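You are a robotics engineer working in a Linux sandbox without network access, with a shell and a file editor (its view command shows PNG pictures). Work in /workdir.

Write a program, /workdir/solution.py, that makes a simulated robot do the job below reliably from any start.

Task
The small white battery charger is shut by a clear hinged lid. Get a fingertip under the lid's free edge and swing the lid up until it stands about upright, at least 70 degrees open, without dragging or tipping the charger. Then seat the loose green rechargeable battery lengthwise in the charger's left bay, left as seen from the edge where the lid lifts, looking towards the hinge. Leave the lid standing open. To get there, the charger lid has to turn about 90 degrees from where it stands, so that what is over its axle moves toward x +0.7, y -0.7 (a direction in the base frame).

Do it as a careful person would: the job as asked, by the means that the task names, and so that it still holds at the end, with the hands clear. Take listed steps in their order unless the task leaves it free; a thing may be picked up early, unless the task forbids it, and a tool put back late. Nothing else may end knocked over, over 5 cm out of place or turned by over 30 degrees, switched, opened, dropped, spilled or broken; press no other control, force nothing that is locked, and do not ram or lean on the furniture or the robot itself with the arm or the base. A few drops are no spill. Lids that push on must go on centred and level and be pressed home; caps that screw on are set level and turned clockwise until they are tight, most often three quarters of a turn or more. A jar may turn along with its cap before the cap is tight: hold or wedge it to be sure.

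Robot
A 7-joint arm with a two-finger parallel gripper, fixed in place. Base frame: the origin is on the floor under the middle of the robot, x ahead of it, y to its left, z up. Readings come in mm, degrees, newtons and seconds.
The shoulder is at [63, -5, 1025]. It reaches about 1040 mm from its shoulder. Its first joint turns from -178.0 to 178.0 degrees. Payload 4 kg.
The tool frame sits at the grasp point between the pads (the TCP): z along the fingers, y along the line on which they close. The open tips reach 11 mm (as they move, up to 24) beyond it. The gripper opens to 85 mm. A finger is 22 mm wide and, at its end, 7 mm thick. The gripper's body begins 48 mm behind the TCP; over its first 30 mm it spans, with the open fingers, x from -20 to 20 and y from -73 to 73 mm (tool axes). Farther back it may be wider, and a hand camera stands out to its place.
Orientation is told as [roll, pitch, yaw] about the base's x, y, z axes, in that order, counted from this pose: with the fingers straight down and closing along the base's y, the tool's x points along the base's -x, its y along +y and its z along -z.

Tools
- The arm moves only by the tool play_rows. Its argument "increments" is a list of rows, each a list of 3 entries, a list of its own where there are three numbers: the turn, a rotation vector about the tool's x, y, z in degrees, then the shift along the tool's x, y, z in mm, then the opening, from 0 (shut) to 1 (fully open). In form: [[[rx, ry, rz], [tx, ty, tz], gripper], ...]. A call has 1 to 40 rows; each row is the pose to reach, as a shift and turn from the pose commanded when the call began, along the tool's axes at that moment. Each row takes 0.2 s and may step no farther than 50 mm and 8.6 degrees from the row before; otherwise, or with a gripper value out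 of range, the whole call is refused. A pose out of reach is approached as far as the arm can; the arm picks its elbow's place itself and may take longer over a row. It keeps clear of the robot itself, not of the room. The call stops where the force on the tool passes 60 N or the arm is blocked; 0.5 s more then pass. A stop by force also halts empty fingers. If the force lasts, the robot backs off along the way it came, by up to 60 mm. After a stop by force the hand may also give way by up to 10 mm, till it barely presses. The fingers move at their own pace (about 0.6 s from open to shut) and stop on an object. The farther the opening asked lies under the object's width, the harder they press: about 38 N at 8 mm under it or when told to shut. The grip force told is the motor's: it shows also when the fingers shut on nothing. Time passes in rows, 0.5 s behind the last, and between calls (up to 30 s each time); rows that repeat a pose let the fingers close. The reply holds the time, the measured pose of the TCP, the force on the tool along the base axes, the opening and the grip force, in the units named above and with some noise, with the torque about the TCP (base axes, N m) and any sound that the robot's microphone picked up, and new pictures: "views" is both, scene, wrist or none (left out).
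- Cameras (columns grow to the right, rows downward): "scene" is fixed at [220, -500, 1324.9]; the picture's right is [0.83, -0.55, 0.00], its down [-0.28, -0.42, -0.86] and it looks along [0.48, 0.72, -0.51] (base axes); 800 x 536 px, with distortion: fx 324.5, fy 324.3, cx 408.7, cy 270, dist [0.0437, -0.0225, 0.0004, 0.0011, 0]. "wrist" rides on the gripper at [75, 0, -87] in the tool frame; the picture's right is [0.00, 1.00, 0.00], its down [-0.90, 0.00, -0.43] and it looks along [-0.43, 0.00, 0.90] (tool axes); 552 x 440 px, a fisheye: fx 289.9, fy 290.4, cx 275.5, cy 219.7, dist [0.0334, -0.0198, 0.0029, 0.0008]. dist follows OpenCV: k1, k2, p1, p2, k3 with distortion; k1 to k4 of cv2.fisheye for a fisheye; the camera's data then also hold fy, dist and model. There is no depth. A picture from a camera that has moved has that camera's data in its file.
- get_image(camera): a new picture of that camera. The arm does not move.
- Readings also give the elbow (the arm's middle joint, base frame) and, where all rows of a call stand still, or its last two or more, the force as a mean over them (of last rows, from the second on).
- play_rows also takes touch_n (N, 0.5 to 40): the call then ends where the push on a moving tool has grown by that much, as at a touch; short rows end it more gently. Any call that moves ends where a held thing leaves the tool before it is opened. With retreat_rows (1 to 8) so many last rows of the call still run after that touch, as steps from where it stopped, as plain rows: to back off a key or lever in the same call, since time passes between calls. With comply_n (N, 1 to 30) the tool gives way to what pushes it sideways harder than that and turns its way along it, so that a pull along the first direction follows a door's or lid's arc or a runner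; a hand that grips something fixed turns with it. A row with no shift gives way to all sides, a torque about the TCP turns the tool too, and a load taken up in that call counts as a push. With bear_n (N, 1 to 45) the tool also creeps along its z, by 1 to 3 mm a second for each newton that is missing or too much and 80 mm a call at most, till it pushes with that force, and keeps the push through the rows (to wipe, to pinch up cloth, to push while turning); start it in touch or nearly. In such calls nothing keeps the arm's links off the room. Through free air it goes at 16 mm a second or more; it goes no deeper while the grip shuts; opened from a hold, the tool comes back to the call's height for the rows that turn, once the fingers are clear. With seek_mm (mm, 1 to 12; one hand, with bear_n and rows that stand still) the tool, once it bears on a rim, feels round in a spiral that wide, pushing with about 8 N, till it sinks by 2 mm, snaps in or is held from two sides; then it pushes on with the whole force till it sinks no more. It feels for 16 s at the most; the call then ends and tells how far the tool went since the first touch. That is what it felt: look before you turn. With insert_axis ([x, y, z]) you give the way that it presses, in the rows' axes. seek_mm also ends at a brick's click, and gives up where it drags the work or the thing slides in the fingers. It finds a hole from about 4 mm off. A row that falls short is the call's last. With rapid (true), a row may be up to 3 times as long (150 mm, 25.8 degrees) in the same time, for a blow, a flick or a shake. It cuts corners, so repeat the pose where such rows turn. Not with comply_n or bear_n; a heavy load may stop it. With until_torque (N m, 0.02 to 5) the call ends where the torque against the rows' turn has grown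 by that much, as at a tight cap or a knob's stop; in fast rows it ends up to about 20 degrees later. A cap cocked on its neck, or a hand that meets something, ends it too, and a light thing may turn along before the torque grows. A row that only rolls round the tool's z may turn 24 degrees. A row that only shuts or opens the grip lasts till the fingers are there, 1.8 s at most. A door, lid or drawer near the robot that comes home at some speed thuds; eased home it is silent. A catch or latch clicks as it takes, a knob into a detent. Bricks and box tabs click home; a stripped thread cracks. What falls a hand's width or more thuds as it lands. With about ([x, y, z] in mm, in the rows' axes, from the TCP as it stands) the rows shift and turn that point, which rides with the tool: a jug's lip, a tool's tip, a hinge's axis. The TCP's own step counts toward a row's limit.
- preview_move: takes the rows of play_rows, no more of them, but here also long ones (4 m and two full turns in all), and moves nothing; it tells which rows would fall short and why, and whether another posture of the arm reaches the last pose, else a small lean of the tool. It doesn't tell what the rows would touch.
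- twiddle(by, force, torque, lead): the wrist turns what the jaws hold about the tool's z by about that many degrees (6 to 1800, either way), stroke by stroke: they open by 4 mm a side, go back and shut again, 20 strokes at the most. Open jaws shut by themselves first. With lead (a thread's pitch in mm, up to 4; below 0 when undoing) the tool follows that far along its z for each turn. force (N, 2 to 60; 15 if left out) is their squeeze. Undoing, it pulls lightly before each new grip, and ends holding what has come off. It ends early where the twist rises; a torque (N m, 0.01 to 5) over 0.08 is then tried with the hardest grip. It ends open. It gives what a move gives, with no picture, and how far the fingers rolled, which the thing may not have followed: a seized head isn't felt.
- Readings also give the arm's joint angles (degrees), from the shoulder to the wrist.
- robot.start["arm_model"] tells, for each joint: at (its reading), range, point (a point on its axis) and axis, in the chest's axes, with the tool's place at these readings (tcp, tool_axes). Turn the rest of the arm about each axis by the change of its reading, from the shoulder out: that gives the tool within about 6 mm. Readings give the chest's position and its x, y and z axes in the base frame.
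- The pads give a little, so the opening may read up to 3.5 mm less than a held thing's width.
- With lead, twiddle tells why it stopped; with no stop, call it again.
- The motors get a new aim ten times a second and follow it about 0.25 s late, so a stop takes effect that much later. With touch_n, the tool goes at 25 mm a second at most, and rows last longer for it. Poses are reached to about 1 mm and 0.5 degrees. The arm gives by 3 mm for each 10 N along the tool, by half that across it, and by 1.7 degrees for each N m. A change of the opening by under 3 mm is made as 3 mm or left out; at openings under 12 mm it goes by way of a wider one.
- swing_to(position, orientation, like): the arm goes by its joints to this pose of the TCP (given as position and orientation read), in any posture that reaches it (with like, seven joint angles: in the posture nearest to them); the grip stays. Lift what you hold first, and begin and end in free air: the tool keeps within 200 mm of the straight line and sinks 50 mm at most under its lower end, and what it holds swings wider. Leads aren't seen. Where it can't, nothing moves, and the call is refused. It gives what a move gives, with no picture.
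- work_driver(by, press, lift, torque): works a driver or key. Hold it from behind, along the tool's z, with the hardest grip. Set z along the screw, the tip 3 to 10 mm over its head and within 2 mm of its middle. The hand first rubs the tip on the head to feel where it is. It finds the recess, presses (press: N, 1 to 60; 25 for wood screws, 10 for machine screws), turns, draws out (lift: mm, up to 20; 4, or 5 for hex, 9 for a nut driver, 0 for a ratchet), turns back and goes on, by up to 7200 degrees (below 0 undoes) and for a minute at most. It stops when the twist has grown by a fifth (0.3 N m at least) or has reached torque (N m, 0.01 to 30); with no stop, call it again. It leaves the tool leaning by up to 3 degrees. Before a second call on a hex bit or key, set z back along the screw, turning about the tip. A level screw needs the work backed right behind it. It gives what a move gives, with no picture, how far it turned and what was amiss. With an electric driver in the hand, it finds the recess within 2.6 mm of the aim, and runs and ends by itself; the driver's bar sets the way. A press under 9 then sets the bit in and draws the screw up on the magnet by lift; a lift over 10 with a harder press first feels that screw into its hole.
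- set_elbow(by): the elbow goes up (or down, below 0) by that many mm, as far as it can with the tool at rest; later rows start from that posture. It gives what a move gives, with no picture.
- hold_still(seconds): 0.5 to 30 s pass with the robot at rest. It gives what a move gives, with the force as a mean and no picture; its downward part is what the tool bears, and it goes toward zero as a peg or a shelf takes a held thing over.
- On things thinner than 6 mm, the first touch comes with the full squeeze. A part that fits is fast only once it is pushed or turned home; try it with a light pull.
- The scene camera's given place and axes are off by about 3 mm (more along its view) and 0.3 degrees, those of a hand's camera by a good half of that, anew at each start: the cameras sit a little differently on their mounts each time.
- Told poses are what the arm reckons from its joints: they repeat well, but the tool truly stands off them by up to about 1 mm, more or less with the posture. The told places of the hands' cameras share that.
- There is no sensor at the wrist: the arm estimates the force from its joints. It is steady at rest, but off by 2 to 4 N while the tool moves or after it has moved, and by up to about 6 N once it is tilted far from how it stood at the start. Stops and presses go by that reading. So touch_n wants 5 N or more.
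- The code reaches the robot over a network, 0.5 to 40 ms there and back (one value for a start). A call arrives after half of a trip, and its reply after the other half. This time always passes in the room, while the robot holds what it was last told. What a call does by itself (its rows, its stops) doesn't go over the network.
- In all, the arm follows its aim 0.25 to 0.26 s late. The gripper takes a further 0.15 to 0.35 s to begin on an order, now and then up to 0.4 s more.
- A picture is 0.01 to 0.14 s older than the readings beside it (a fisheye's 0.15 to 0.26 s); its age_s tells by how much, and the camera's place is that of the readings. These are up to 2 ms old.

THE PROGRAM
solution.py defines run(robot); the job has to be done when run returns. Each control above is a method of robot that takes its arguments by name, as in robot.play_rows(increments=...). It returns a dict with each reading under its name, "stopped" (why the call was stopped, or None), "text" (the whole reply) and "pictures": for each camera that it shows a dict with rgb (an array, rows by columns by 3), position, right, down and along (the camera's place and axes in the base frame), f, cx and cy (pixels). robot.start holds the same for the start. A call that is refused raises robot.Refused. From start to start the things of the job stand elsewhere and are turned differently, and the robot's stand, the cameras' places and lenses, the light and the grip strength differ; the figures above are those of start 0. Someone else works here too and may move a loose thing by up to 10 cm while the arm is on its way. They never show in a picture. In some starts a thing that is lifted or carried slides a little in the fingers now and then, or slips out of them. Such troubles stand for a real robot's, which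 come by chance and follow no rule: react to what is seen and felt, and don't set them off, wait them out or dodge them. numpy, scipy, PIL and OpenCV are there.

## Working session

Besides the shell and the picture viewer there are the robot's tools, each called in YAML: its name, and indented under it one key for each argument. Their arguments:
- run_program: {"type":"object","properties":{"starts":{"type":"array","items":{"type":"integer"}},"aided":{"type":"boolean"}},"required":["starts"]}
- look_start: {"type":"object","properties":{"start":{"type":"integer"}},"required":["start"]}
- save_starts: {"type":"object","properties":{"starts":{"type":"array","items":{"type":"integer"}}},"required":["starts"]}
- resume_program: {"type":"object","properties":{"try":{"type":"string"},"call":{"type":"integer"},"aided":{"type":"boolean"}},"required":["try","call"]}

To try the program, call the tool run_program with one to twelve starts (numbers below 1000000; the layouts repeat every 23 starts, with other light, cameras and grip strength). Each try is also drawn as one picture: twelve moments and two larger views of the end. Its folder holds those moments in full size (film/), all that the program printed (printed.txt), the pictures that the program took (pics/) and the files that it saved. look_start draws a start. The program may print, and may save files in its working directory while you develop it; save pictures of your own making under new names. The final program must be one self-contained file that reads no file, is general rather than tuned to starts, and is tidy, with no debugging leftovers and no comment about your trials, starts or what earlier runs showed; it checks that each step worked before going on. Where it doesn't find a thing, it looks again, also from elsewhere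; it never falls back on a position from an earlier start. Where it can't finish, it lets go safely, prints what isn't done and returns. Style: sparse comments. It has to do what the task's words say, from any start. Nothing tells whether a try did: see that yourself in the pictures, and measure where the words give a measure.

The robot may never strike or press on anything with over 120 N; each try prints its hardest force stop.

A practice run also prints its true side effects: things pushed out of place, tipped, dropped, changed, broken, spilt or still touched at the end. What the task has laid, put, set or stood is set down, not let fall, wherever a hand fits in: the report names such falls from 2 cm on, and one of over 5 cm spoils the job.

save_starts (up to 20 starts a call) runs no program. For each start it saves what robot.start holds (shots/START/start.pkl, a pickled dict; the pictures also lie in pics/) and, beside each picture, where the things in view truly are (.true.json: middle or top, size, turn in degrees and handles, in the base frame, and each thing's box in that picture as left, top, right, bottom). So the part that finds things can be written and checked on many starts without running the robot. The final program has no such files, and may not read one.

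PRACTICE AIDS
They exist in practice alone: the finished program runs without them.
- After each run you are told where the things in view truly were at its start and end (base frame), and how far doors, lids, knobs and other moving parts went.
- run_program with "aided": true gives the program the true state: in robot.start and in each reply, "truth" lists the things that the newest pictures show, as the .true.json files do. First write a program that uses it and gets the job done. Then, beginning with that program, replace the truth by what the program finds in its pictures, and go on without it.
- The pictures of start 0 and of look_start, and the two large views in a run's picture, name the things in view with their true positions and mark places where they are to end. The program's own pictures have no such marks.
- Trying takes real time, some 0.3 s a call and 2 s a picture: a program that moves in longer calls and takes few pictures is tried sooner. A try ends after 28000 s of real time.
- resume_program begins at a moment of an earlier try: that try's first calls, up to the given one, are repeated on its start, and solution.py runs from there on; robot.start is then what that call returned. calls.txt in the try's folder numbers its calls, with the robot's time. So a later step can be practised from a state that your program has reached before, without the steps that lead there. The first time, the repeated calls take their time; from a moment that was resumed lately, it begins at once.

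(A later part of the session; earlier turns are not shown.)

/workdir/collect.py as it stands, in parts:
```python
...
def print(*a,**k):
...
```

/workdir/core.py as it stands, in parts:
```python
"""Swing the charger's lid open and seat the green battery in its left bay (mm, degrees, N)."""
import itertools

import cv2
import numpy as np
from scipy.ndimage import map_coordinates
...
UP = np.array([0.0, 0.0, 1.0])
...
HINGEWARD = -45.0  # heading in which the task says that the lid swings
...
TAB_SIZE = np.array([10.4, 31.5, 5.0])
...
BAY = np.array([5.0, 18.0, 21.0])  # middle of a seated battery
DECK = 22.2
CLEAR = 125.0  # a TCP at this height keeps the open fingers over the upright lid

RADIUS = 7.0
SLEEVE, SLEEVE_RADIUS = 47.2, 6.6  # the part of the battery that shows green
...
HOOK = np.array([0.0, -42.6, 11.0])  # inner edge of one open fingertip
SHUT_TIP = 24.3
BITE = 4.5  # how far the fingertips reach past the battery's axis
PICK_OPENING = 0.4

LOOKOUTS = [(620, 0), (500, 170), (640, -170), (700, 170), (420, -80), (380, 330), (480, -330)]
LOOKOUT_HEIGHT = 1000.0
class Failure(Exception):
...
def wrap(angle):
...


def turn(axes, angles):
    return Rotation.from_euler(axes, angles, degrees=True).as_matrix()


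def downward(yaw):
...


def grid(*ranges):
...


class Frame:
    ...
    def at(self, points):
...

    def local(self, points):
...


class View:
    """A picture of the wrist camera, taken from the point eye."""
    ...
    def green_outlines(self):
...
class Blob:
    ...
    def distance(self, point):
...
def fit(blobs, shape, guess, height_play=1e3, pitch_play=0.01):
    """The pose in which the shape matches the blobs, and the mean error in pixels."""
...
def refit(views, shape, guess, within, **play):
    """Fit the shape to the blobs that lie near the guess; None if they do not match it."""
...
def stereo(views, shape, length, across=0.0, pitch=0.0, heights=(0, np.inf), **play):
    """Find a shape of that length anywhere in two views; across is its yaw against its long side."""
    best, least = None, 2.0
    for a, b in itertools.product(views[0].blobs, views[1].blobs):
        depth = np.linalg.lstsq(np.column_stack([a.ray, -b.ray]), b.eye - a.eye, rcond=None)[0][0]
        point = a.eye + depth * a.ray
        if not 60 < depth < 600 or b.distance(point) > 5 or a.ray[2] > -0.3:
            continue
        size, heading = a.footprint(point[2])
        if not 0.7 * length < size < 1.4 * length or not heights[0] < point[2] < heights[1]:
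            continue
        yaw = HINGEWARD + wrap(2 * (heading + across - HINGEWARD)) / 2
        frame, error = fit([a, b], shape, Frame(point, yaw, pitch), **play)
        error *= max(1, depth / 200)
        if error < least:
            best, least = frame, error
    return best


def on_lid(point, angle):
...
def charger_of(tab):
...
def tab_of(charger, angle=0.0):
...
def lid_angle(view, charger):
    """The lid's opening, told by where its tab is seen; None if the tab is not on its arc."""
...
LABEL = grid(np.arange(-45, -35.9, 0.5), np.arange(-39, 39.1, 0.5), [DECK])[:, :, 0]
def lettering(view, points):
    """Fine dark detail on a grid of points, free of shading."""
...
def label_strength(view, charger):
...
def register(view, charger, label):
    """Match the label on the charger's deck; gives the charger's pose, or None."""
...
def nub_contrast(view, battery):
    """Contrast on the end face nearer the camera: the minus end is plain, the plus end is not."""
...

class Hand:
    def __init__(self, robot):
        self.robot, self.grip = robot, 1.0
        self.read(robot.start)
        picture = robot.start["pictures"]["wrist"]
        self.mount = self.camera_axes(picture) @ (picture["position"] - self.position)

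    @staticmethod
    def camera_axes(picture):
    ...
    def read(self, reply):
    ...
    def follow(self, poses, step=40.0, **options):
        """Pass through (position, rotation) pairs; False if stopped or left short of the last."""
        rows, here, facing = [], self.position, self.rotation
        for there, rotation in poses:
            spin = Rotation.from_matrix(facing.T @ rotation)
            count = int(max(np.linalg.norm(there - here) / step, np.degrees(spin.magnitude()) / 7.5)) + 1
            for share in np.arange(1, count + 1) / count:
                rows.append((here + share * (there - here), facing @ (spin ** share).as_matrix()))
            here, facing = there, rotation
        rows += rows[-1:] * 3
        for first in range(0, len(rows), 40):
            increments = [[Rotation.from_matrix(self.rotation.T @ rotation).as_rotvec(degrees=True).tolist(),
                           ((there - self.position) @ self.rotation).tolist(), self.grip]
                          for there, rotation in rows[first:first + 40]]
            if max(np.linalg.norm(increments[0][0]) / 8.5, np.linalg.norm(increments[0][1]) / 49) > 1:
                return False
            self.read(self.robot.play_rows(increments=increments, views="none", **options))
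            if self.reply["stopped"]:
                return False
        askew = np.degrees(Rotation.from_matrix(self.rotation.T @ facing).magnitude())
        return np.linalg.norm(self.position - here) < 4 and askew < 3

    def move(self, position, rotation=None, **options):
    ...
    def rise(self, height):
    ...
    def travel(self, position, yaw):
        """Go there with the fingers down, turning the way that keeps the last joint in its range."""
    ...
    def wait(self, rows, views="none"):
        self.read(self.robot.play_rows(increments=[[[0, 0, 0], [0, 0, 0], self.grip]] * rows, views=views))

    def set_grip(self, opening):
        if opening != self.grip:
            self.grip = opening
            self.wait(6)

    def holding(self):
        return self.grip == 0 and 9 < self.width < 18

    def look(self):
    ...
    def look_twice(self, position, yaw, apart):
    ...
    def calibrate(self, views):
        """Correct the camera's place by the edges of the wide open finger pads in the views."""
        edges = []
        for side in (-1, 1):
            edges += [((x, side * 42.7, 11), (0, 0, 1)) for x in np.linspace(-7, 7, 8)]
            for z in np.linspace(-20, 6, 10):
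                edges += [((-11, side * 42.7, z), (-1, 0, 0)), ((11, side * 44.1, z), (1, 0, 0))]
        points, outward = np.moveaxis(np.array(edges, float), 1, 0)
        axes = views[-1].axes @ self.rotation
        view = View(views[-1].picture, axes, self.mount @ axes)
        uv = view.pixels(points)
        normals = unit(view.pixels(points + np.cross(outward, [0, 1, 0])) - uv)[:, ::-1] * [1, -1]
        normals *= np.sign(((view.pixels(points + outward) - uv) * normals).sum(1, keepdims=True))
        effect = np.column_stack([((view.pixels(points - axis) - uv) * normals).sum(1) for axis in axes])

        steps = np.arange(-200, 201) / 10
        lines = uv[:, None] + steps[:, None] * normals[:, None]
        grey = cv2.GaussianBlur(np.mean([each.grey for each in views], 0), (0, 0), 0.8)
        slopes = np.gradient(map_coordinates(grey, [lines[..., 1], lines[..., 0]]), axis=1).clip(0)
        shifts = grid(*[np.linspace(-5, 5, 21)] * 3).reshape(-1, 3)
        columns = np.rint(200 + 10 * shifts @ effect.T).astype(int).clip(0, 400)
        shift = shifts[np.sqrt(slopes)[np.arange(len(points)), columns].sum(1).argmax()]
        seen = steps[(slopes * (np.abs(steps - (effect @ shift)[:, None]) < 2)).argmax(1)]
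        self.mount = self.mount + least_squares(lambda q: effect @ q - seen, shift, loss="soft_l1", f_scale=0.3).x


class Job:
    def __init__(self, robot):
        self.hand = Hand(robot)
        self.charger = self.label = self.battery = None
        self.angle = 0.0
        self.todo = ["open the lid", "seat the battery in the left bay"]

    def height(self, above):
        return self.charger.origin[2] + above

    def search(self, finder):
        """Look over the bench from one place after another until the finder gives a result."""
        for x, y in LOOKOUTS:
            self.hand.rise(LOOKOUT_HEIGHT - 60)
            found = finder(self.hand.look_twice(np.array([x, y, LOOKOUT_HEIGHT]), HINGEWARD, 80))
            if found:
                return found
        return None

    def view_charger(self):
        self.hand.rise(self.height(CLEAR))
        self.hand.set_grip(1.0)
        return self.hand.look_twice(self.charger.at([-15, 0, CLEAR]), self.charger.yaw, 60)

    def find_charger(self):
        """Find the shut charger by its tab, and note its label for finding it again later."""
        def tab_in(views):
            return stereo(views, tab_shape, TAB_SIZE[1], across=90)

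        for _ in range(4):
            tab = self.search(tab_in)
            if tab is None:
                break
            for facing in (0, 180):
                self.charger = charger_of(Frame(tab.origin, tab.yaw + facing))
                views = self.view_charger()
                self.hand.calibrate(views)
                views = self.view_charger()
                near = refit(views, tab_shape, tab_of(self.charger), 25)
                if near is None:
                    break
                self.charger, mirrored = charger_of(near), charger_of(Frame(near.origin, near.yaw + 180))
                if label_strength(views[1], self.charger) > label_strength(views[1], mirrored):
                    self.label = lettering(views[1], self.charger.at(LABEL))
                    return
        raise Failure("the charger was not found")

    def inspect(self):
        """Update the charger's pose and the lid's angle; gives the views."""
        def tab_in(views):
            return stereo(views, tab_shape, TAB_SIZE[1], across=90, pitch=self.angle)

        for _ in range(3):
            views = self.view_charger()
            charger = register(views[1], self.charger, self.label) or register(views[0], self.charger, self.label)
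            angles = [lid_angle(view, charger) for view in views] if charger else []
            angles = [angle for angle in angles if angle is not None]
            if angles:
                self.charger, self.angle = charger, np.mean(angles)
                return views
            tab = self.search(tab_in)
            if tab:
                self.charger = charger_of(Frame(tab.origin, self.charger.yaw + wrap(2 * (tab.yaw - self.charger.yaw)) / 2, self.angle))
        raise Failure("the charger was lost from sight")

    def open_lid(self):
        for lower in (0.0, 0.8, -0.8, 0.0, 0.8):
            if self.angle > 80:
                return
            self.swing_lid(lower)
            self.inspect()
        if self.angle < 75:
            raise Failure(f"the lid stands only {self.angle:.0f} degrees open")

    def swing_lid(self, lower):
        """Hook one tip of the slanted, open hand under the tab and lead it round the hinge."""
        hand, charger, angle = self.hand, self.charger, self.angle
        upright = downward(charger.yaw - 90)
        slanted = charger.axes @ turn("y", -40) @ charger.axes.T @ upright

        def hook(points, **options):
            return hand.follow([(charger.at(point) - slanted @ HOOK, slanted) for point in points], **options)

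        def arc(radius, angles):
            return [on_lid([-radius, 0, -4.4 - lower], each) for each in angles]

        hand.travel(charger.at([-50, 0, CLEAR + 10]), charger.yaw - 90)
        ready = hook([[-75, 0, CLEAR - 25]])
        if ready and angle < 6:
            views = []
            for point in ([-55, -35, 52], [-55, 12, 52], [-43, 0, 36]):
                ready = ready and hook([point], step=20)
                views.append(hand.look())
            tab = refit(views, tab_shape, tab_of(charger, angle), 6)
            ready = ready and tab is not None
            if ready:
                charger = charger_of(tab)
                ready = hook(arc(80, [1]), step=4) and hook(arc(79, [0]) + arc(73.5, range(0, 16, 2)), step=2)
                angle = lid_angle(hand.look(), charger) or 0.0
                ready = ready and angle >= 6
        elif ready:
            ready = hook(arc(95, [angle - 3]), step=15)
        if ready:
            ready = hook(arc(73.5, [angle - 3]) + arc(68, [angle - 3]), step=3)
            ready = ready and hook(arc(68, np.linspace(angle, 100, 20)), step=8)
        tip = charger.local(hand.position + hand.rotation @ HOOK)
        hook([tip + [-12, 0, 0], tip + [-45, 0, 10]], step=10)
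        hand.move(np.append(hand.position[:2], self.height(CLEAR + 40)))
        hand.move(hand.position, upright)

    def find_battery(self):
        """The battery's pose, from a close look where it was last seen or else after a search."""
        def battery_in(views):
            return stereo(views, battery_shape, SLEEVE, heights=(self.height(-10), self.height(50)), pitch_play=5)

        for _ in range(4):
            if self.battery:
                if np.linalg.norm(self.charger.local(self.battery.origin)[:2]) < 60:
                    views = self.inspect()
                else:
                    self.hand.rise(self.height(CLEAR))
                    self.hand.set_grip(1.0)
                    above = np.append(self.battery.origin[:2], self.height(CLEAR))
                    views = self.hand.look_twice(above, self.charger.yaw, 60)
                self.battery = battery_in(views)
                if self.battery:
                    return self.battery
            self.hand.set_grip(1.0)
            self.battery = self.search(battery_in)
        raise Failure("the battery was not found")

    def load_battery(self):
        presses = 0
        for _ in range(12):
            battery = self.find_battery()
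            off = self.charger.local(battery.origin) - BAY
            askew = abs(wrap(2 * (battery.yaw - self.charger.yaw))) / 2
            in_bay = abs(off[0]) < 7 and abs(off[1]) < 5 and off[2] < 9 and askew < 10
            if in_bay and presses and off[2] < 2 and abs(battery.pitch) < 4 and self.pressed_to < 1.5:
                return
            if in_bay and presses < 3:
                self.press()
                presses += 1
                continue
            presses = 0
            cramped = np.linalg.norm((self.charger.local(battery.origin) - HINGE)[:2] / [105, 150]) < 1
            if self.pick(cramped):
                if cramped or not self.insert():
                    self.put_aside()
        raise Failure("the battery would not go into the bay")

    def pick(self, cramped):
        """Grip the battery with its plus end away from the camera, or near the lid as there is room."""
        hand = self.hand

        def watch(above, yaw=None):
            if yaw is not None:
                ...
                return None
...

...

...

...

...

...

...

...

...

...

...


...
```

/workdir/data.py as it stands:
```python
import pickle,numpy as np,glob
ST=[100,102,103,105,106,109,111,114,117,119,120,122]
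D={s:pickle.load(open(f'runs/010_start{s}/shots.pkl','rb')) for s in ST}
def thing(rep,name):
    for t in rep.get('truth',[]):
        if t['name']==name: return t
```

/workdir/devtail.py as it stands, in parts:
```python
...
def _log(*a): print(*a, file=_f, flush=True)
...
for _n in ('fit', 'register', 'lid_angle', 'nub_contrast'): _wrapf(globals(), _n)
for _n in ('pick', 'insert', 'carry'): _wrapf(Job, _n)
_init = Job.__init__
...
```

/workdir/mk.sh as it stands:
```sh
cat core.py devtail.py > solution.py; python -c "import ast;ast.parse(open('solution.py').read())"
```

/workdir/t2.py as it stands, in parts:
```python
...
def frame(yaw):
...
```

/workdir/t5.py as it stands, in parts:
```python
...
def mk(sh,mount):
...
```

```bash
cd /workdir; cat > t9.py <<'E'
from t5 import *
import re,glob
ims=[]
for d in sorted(glob.glob('runs/012_*')):
    S=pickle.load(open(d+'/shots.pkl','rb')); idx=[int(re.search(r'PIC(\d+)',l).group(1)) for l in open(d+'/log.txt') if 'insert.look' in l][-2:]
    col=[];out=[]
    for i in idx:
        sh=S[i]; v=mk(sh,sh['mount']); p,R,_=sh['pose']; yaw=np.degrees(np.arctan2(-R[0,1],R[1,1]))
        g=Frame(p-19.8*UP,yaw); b=min(v.blobs,key=lambda b:b.distance(g.origin))
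        for hp,pp in((1,3),(0.3,1)):
            f,e=fit([b],battery_shape,g,height_play=hp,pitch_play=pp); out.append(np.r_[g.local(f.origin)[[0,2]],f.pitch,e].round(1))
        im=cv2.resize(sh['pictures']['wrist']['rgb'][200:330,240:310,::-1],None,fx=2.2,fy=2.2,interpolation=cv2.INTER_CUBIC)
        for o in v.green_outlines(): cv2.polylines(im,[((o-[240,200]+.5)*2.2*8-4).astype(np.int32)],True,(0,0,255),1,cv2.LINE_AA,3)
        col.append(im)
    print(d[-3:],*out); ims.append(np.vstack(col))
cv2.imwrite('m.png',np.hstack(ims))
E
python t9.py
```

```text
200 [ 0.4 -0.2  1.   0.3] [ 0.3 -0.1  1.1  0.3] [-0.8  1.4  0.7  0.5] [-0.   0.1 -0.5  0.5]
201 [-0.3  0.   1.5  0.4] [-0.3 -0.   1.4  0.4] [-0.3  0.4  0.3  0.5] [-0.1  0.  -0.1  0.5]
202 [-0.4  0.3  0.6  0.5] [-0.3  0.   0.3  0.5] [-2.4  3.2  2.3  0.6] [-0.5  0.3 -0.7  0.8]
203 [-0.5 -0.1  1.7  0.7] [-0.5 -0.   1.7  0.7] [-0.8  0.5  0.7  0.6] [-0.5  0.   0.2  0.6]
204 [ 0.7 -0.8  1.4  0.6] [ 0.2 -0.1  2.1  0.7] [ 0.5 -0.1  0.3  0.5] [ 0.4 -0.   0.3  0.5]
205 [ 1.4  0.2 -0.3  0.7] [ 1.5  0.  -0.3  0.7] [ 0.2  2.2 -0.3  0.9] [ 1.4  0.2 -2.1  1. ]
206 [ 0.6 -0.3  1.2  0.5] [ 0.5 -0.1  1.3  0.5] [-0.6  1.4 -0.3  0.6] [ 0.3  0.1 -1.5  0.6]
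207 [ 0.2 -0.3  1.1  0.2] [ 0.1 -0.1  1.3  0.2] [-0.   0.2  0.1  0.7] [ 0.1  0.  -0.1  0.7]
208 [ 0.1 -0.9  0.9  0.7] [-0.4 -0.1  1.6  0.8] [-1.7  1.8  1.3  0.5] [-0.6  0.2 -0.4  0.6]
209 [0.4 0.1 0.1 0.5] [ 0.5  0.  -0.   0.5] [-0.7  2.1  0.3  0.5] [ 0.4  0.2 -1.6  0.6]
210 [-0.1 -0.2  1.5  0.5] [-0.2 -0.1  1.6  0.6] [-0.6  0.4  0.2  0.6] [-0.3  0.1 -0.1  0.6]
211 [-0.6 -0.1  1.6  0.4] [-0.6 -0.   1.6  0.4] [-1.   0.3  0.6  0.6] [-0.8  0.   0.2  0.6]
```

View /workdir/m.png

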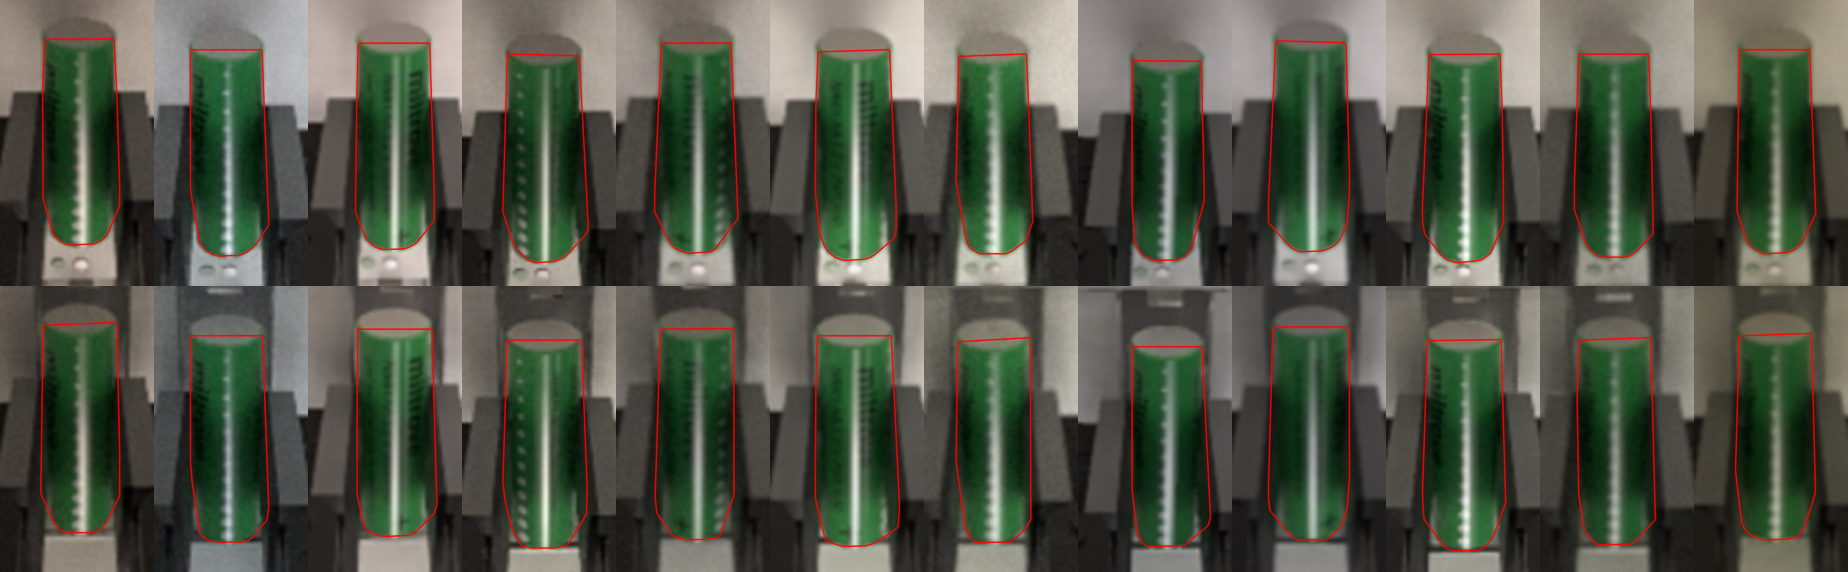

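```bash
cd /workdir; python - <<'E'
import glob,re,numpy as np
np.set_printoptions(suppress=True,precision=2,linewidth=200)
A=[]
for d in sorted(glob.glob('runs/012_*')):
    L=open(d+'/log.txt').read().splitlines()
    z=[float(re.search(r"\('\[(.*?)\]",l).group(1).split()[2]) for l in L if '=> fit' in l]
    z0=z[1]-32.7
    pr=[l for l in L if 'press.move' in l][1]; pz=float(re.search(r'\[(.*?)\]',pr).group(1).split()[2])+z0; F=float(re.search(r'F \[(.*?)\]',pr).group(1).split(',')[2])
    i=[k for k,l in enumerate(L) if 'find_battery.look_twice.travel' in l][1]; bz=[float(re.search(r"\('\[(.*?)\]",l).group(1).split()[2]) for l in L[i:] if '=> fit' in l][0]
    A.append([z0-740,z[2]-32.7-740,bz-747,pz-792.3,F]); 
A=np.array(A);print(A.T);print(A.mean(0),A.std(0))
E
```

```text
[[ 1.   1.5  0.5  2.2  1.   0.1  0.6  0.6  1.2  0.7  0.9  0.6]
 [ 0.4  0.  -0.2  0.  -0.4 -0.8 -0.7 -0.3 -0.2  0.4 -0.3 -0.7]
 [ 2.1  1.1  1.7  1.6  1.   0.4  0.4  1.7  0.2  1.6 -0.1  0. ]
 [-0.1 -0.9 -0.4 -0.6 -0.7 -1.5 -0.8 -0.6 -0.6 -0.8 -0.5 -0.5]
 [ 5.4  9.9 10.   5.5  5.5  5.7  8.3  7.3  9.1  7.2  8.4  8.4]]
[ 0.91 -0.23  0.98 -0.67  7.56] [0.52 0.38 0.73 0.32 1.65]
```

```bash
cd /workdir; cp core.py core_v1.py; python - <<'E'
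s=open('core.py').read()
s=s[:s.index('class Job:')]
s=s.replace('''import itertools

''','''import itertools
from collections import namedtuple

''',1)
s=s.replace('''DECK = 22.2
CLEAR = 125.0  # a TCP at this height keeps the open fingers over the upright lid
''','''DECK = 22.0
BODY = np.array([[-47, -44, -50], [47, 44, DECK]])
RAISED_LID = np.array([[36, -44, -50], [56, 44, 108]])
CLEAR = 125.0  # a TCP at this height keeps the open fingers over the raised lid
CARRY = 57.0  # and at this one a held battery over the deck
''')
s=s.replace('''BITE = 4.5  # how far the fingertips reach past the battery's axis
PICK_OPENING = 0.4
''','''BITE = 5.0  # how far the fingertips reach past the battery's axis
STROKE = 85.0

Grasp = namedtuple("Grasp", "twist shift opening")  # twist against the battery, shift along the tool's x
PLAIN_GRASPS = [Grasp(0, 0, 34), Grasp(180, 0, 34)]
TIGHT_GRASPS = [Grasp(twist, shift, 62 if twist % 180 else 22) for twist in (0, 180, 90, 270) for shift in (0, -7, 7)]
''')
s=s.replace('''        """Correct the camera's place by the edges of the wide open finger pads in the views."""''','''        """Correct the camera's place by the edges of the wide open pads; gives the views corrected."""''')
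s=s.replace('''        self.mount = self.mount + least_squares(lambda q: effect @ q - seen, shift, loss="soft_l1", f_scale=0.3).x
''','''        shift = least_squares(lambda q: effect @ q - seen, shift, loss="soft_l1", f_scale=0.3).x
        self.mount = self.mount + shift
        return [View(each.picture, each.axes, each.eye + shift @ each.axes) for each in views]
''')
s=s.replace('''        self.robot, self.grip = robot, 1.0
''','''        self.robot, self.opening = robot, STROKE
''')
s=s.replace("self.rotation).tolist(), self.grip]","self.rotation).tolist(), self.opening / STROKE]")
s=s.replace('''        self.read(self.robot.play_rows(increments=[[[0, 0, 0], [0, 0, 0], self.grip]] * rows, views=views))

    def set_grip(self, opening):
        if opening != self.grip:
            self.grip = opening
            self.wait(6)

    def holding(self):
        return self.grip == 0 and 9 < self.width < 18
''','''        still = [[0, 0, 0], [0, 0, 0], self.opening / STROKE]
        self.read(self.robot.play_rows(increments=[still] * rows, views=views))

    def open_to(self, opening):
        if opening != self.opening:
            self.opening = opening
            self.wait(5)

    def holding(self):
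        return self.opening == 0 and self.width > 6
''')
s=s.replace('''def turn(axes, angles):''','''def nearest(heading, to):
    """The heading of an undirected line, taken within 90 degrees of another."""
    return to + wrap(2 * (heading - to)) / 2


def turn(axes, angles):''')
s=s.replace("yaw = HINGEWARD + wrap(2 * (heading + across - HINGEWARD)) / 2","yaw = nearest(heading + across, HINGEWARD)")
s=s.replace('''class Hand:''','''def hand_outline(opening):
    """Points on the undersides of the fingertips, fingers, knuckles and camera, in the tool's frame."""
    half = opening / 2
    faces = [(-11, 11, half, half + 7, SHUT_TIP), (-11, 11, half, half + 13, SHUT_TIP - 8),
             (-20, 20, 0, half + 31, -48), (20, 100, 0, 25, -68)]
    points = np.vstack([grid(np.linspace(x0, x1, 8), np.linspace(y0, y1, 8), [z]).reshape(-1, 3)
                        for x0, x1, y0, y1, z in faces])
    return np.vstack([points, points * [1, -1, 1]])


class Hand:''')
s+='''class Job:
    def __init__(self, robot):
        self.hand = Hand(robot)
        self.charger = self.label = self.battery = None
        self.angle = 0.0
        self.todo = ["open the lid", "seat the battery in the left bay"]

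    def height(self, above):
        return self.charger.origin[2] + above

    def search(self, finder):
        """Look over the bench from one place after another until the finder gives a result."""
        for x, y in LOOKOUTS:
            self.hand.rise(LOOKOUT_HEIGHT - 60)
            self.hand.open_to(STROKE)
            found = finder(self.hand.look_twice(np.array([x, y, LOOKOUT_HEIGHT]), HINGEWARD, 80))
            if found:
                return found
        return None

    def look_down(self, point, apart=60):
        self.hand.rise(self.height(CLEAR) - 2)
        self.hand.open_to(STROKE)
        return self.hand.look_twice(np.append(point[:2], self.height(CLEAR)), self.charger.yaw, apart)

    def find_charger(self):
        """Find the charger by the lid's tab; its label tells the front, and is kept for tracking it."""
        for _ in range(3):
            tab = self.search(lambda views: stereo(views, tab_shape, TAB_SIZE[1], across=90, pitch=self.angle))
            if tab is None:
                break
            for facing in (0, 180):
                self.charger = charger_of(Frame(tab.origin, tab.yaw + facing, self.angle))
                views = self.hand.calibrate(self.look_down(self.charger.at([-15, 0, 0]), 90 if self.angle < 6 else 60))
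                near = refit(views, tab_shape, tab_of(self.charger, self.angle), 25)
                if near is None:
                    break
                self.charger, mirrored = charger_of(near), charger_of(Frame(near.origin, near.yaw + 180, self.angle))
                if label_strength(views[1], self.charger) > label_strength(views[1], mirrored):
                    self.label = lettering(views[1], self.charger.at(LABEL))
                    return
        raise Failure("the charger was not found")

    def inspect(self):
        """Update the charger's pose and the lid's angle; gives the views."""
        for _ in range(3):
            views = self.look_down(self.charger.at([-15, 0, 0]))
            charger = register(views[1], self.charger, self.label) or register(views[0], self.charger, self.label)
            angles = [lid_angle(view, charger or self.charger) for view in views]
            seen = [angle for angle in angles if angle is not None]
            # With the label covered, a tab still in its place tells that nothing has moved.
            if seen and (charger or len(seen) == 2 and abs(np.mean(seen) - self.angle) < 2):
                self.charger, self.angle = charger or self.charger, np.mean(seen)
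                return views
            self.find_charger()
        raise Failure("the charger was lost from sight")

    def open_lid(self):
        for lower in (0.0, 0.8, -0.8, 0.0, 0.8):
            if self.angle > 80:
                return
            self.swing_lid(lower)
            self.inspect()
        if self.angle < 73:
            raise Failure(f"the lid stands only {self.angle:.0f} degrees open")

    def swing_lid(self, lower):
        """Hook one tip of the slanted, open hand under the tab and lead it round the hinge."""
        hand, charger, angle = self.hand, self.charger, self.angle
        upright = downward(charger.yaw - 90)
        slanted = charger.axes @ turn("y", -40) @ charger.axes.T @ upright

        def hook(points, **options):
            return hand.follow([(charger.at(point) - slanted @ HOOK, slanted) for point in points], **options)

        def arc(radius, angles):
            return [on_lid([-radius, 0, -4.4 - lower], each) for each in angles]

        def prise():
            nonlocal charger, angle
            views = []
            for point in ([-55, -35, 52], [-55, 12, 52], [-43, 0, 36]):
                if not hook([point], step=20):
                    return False
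                views.append(hand.look())
                tab = refit(views, tab_shape, tab_of(self.charger, angle), 6)
                if tab is None:
                    return False
            charger = charger_of(tab)
            if not (hook(arc(80, [1]), step=4) and hook(arc(79, [0]) + arc(73.5, range(0, 16, 2)), step=2)):
                return False
            angle = lid_angle(hand.look(), charger) or 0.0
            return angle >= 6

        hand.rise(self.height(CLEAR) - 2)
        hand.open_to(STROKE)
        hand.travel(charger.at([-50, 0, CLEAR + 10]), charger.yaw - 90)
        if hook([[-75, 0, CLEAR - 25]]) and (prise() if angle < 6 else hook(arc(95, [angle - 3]), step=15)):
            if hook(arc(73.5, [angle - 3]) + arc(68, [angle - 3]), step=3):
                hook(arc(68, np.linspace(angle, 100, 20)), step=8)
        tip = charger.local(hand.position + hand.rotation @ HOOK)
        hook([tip + [-12, 0, 0], tip + [-45, 0, 10]], step=10)
        hand.rise(self.height(CLEAR + 40))
        hand.move(hand.position, upright)

    def find_battery(self):
        """Measure the battery from close by where it was last seen, or else after a search."""
        def battery_in(views):
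            return stereo(views, battery_shape, SLEEVE, heights=(self.height(-10), self.height(50)), pitch_play=10)

        for _ in range(4):
            if self.battery:
                on_charger = np.abs(self.charger.local(self.battery.origin)[:2]).max() < 50
                self.battery = battery_in(self.inspect() if on_charger else self.look_down(self.battery.origin))
                if self.battery:
                    return
            self.battery = self.search(battery_in)
        raise Failure("the battery was not found")

    def grasp_pose(self, grasp):
        yaw = self.battery.yaw + grasp.twist
        tips = self.battery.origin[2] - BITE
        if self.battery.origin[2] > self.height(DECK):
            tips = max(tips, self.height(DECK + 0.7))
        return np.append(self.battery.origin[:2], tips + SHUT_TIP) + grasp.shift * downward(yaw)[:, 0], yaw

    def room(self, grasp):
        """The hand's clearance from the charger's body and from its lid."""
        position, yaw = self.grasp_pose(grasp)
        points = self.charger.local(position + hand_outline(grasp.opening) @ downward(yaw).T)
        return np.array([np.maximum(low - points, points - high).max(1).min() for low, high in (BODY, RAISED_LID)])

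    def hover(self, grasp, above):
        """Look at the battery from over a grasp; None if it is no longer there."""
        hand = self.hand
        position, yaw = self.grasp_pose(grasp)
        if abs(wrap(yaw - hand.yaw)) > 15 or np.linalg.norm((position - hand.position)[:2]) > 10:
            hand.rise(self.height(CLEAR))
            hand.travel(np.append(position[:2], self.height(CLEAR + 15)), yaw)
        hand.open_to(grasp.opening)
        if not hand.move(position + above * UP, downward(yaw)):
            return None
        view = hand.look()
        battery = refit([view], battery_shape, self.battery, 8, height_play=0.01)
        self.battery = battery or self.battery
        return view if battery else None

    def polar_grasp(self):
        """The plain grasp that has the battery's minus end towards the camera, and so to the spring."""
        contrasts = {}
        for grasp in PLAIN_GRASPS:
            view = self.hover(grasp, 35)
            if view is None:
                return None
            contrasts[grasp] = nub_contrast(view, self.battery)
        return min(contrasts, key=contrasts.get)

    def tight_grasp(self, misses):
        def merit(grasp):
            return self.room(grasp).clip(max=3).sum() - grasp.opening / 20 - abs(grasp.shift) / 10

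        ranked = sorted(TIGHT_GRASPS, key=merit, reverse=True)
        return ranked[misses * 2 % len(ranked)]

    def pick(self, grasp):
        hand = self.hand
        if grasp is None or self.hover(grasp, 20) is None:
            return False
        position, yaw = self.grasp_pose(grasp)
        hand.move(position, downward(yaw), step=4, touch_n=7)
        if hand.position[2] < position[2] + BITE:
            hand.open_to(0)
        if not hand.holding():
            hand.open_to(grasp.opening)
        return hand.holding()

    def carry(self, point):
        """Take the held battery, low over the bench, to a point of the charger's frame."""
        hand = self.hand
        for _ in range(3):
            hand.rise(self.height(point[2] - 2))
            arrived = hand.holding() and hand.travel(self.charger.at(point), self.charger.yaw)
            self.battery = Frame(hand.position, hand.yaw)
            if arrived or not hand.holding():
                break
        return arrived and hand.holding()

    def insert(self):
        """Lay the held battery into the bay, checking on the way how it sits in the fingers."""
        hand, spot = self.hand, np.array([-90, BAY[1], 0])
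        for over_bay in (False, True):
            if not self.carry(spot + CARRY * UP):
                return False
            view = hand.look()
            gripped = Frame(hand.position - (SHUT_TIP - BITE) * UP, hand.yaw)
            battery = refit([view], battery_shape, gripped, 15, height_play=0.3, pitch_play=1.5)
            if battery is None or abs(battery.pitch) > 10 or np.abs(gripped.local(battery.origin)).max() > 10:
                return False
            if over_bay:
                charger = register(view, self.charger, self.label)
                if charger is None:
                    return False
                self.charger = charger
            spot = (BAY + [0.5, 0, 0] - gripped.local(battery.origin)) * [1, 1, 0]
        hand.move(self.charger.at(spot + (CARRY - 3) * UP), downward(self.charger.yaw), step=3)
        hand.move(self.charger.at(spot + (DECK + 0.8 + SHUT_TIP) * UP), downward(self.charger.yaw), step=2, touch_n=8)
        self.release()
        return True

    def release(self):
        hand = self.hand
        hand.open_to(max(hand.width, 2 * RADIUS) + 9)
        hand.move(hand.position + 15 * UP, step=5)
        self.battery = Frame(hand.position, hand.yaw)

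    def put_aside(self):
        """Lay a held battery on the bench in front of the charger."""
        hand = self.hand
        if hand.holding():
            self.carry([-130, BAY[1], CARRY + 8])
        if hand.holding():
            hand.move(np.append(hand.position[:2], self.height(RADIUS + SHUT_TIP - BITE)), step=3, touch_n=6)
            self.release()

    def press(self, force):
        """Push the battery home with the shut fingertips; True if they then stand at its seated height."""
        hand, top = self.hand, BAY + (RADIUS + SHUT_TIP) * UP
        hand.open_to(0)
        hand.move(self.charger.at(top + 14 * UP), downward(self.charger.yaw), step=20)
        hand.move(self.charger.at(top - 0.7 * force * UP), downward(self.charger.yaw), step=1.5, touch_n=force)
        home = self.charger.local(hand.position)[2] < top[2] + 1.2
        hand.move(hand.position + 15 * UP, step=5)
        hand.open_to(2 * RADIUS)
        return home

    def load_battery(self):
        home, presses, misses = False, 0, 0
        for _ in range(16):
            self.open_lid()
            self.find_battery()
            place = self.charger.local(self.battery.origin)
            askew = abs(nearest(self.battery.yaw - self.charger.yaw, 0))
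            in_bay = (np.abs(place - BAY) < [6, 5, 9]).all() and askew < 10
            if in_bay and home and place[2] < BAY[2] + 3.5 and abs(self.battery.pitch) < 7:
                return
            if in_bay and presses < 3:
                home, presses = self.press(10 + 6 * presses), presses + 1
                continue
            home, presses = False, 0
            on_bench = place[2] < RADIUS + 4
            if on_bench:
                self.battery = Frame(np.append(self.battery.origin[:2], self.height(RADIUS)), self.battery.yaw)
            plain = on_bench and misses < 3 and all(self.room(grasp).min() > 5 for grasp in PLAIN_GRASPS)
            if not self.pick(self.polar_grasp() if plain else self.tight_grasp(misses)):
                misses += 1
                continue
            misses = 0
            if not (plain and self.insert()):
                self.put_aside()
                self.inspect()
        raise Failure("the battery would not go into the bay")

    def work(self):
        hand = self.hand
        hand.read(hand.robot.swing_to(position=[*LOOKOUTS[0], LOOKOUT_HEIGHT], orientation=[0, 0, HINGEWARD],
                                      like=[0, 35, 0, 65, 0, 80, 135]))
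        self.find_charger()
        self.open_lid()
        self.todo.pop(0)
        self.load_battery()
        self.todo = ["leave the lid standing open"]
        self.open_lid()

    def withdraw(self):
        if self.charger:
            self.put_aside()
            self.hand.rise(self.height(CLEAR + 80))


def run(robot):
    job = Job(robot)
    try:
        job.work()
    except (Failure, robot.Refused) as trouble:
        print(f"Stopped: {trouble}. Not done: {'; '.join(job.todo)}.")
    else:
        print(f"Done: the battery is seated and the lid stands {job.angle:.0f} degrees open.")
    job.withdraw()
'''
open('core.py','w').write(s)
d=open('devtail.py').read()
d=d.replace("for _n in ('pick', 'insert', 'carry')","for _n in ('pick', 'insert', 'carry', 'press', 'polar_grasp', 'tight_grasp')")
open('devtail.py','w').write(d)
E
cat > drop.py <<'E'

_n = [0]; _ins = Job.insert
def _dropper(self):
    if _n[0] >= 3: return _ins(self)
    _n[0] += 1
    rng = np.random.default_rng(int(_S[0]['pictures']['wrist']['rgb'].sum()) + _n[0])
    x = rng.uniform(-68, -5)
    if not self.carry([-90, BAY[1], CARRY]): return False
    self.carry([x, BAY[1] + rng.uniform(-2, 2), CARRY]); _log('DROP at', round(x))
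    self.hand.open_to(24); self.hand.open_to(0)
    return False
Job.insert = _dropper
E
cat core.py devtail.py drop.py > solution.py; python -c "import ast;ast.parse(open('solution.py').read())"
cat > summ2.py <<'E'
import sys,glob,re
for d in sorted(glob.glob(f'runs/{sys.argv[1]}_*')):
    L=open(d+'/log.txt').read().splitlines(); out=[]; want=False
    for l in L:
        if l.startswith('DROP') or 'left the tool' in l: out.append('\n   '+(l if l[0]=='D' else 'SLIP '+re.search(r'\[.*?\]',l).group(0))); want=True
        elif want and 'PIC' in l and ' bat ' in l: out.append(re.search(r'PIC\d+',l).group(0)+' '+re.search(r'bat .*',l).group(0)); want=False
        elif re.match(r'   => (pick|press|tight_grasp)',l): out.append(re.sub(r'Grasp|twist=|shift=|opening=|_grasp|rue|alse','',l[6:]))
        elif 'stopped in' in l or 'Error' in l: out.append('['+l.split()[1].split('.')[-2]+' STOP '+l.split('stopped in')[-1][:40]+']')
        elif 'search.look_twice' in l: out.append('s')
    pics=[l for l in L if 'PIC' in l]
    print(d[5:],L[-1].split()[0],' '.join(out),'\n   END',re.search(r'lid .*',pics[0]).group(0)[:30] if ' lid ' in pics[0] else '',re.search(r'lid .*',pics[-1]).group(0) if ' lid ' in pics[-1] else '')
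E
```

```text
(no output)
```

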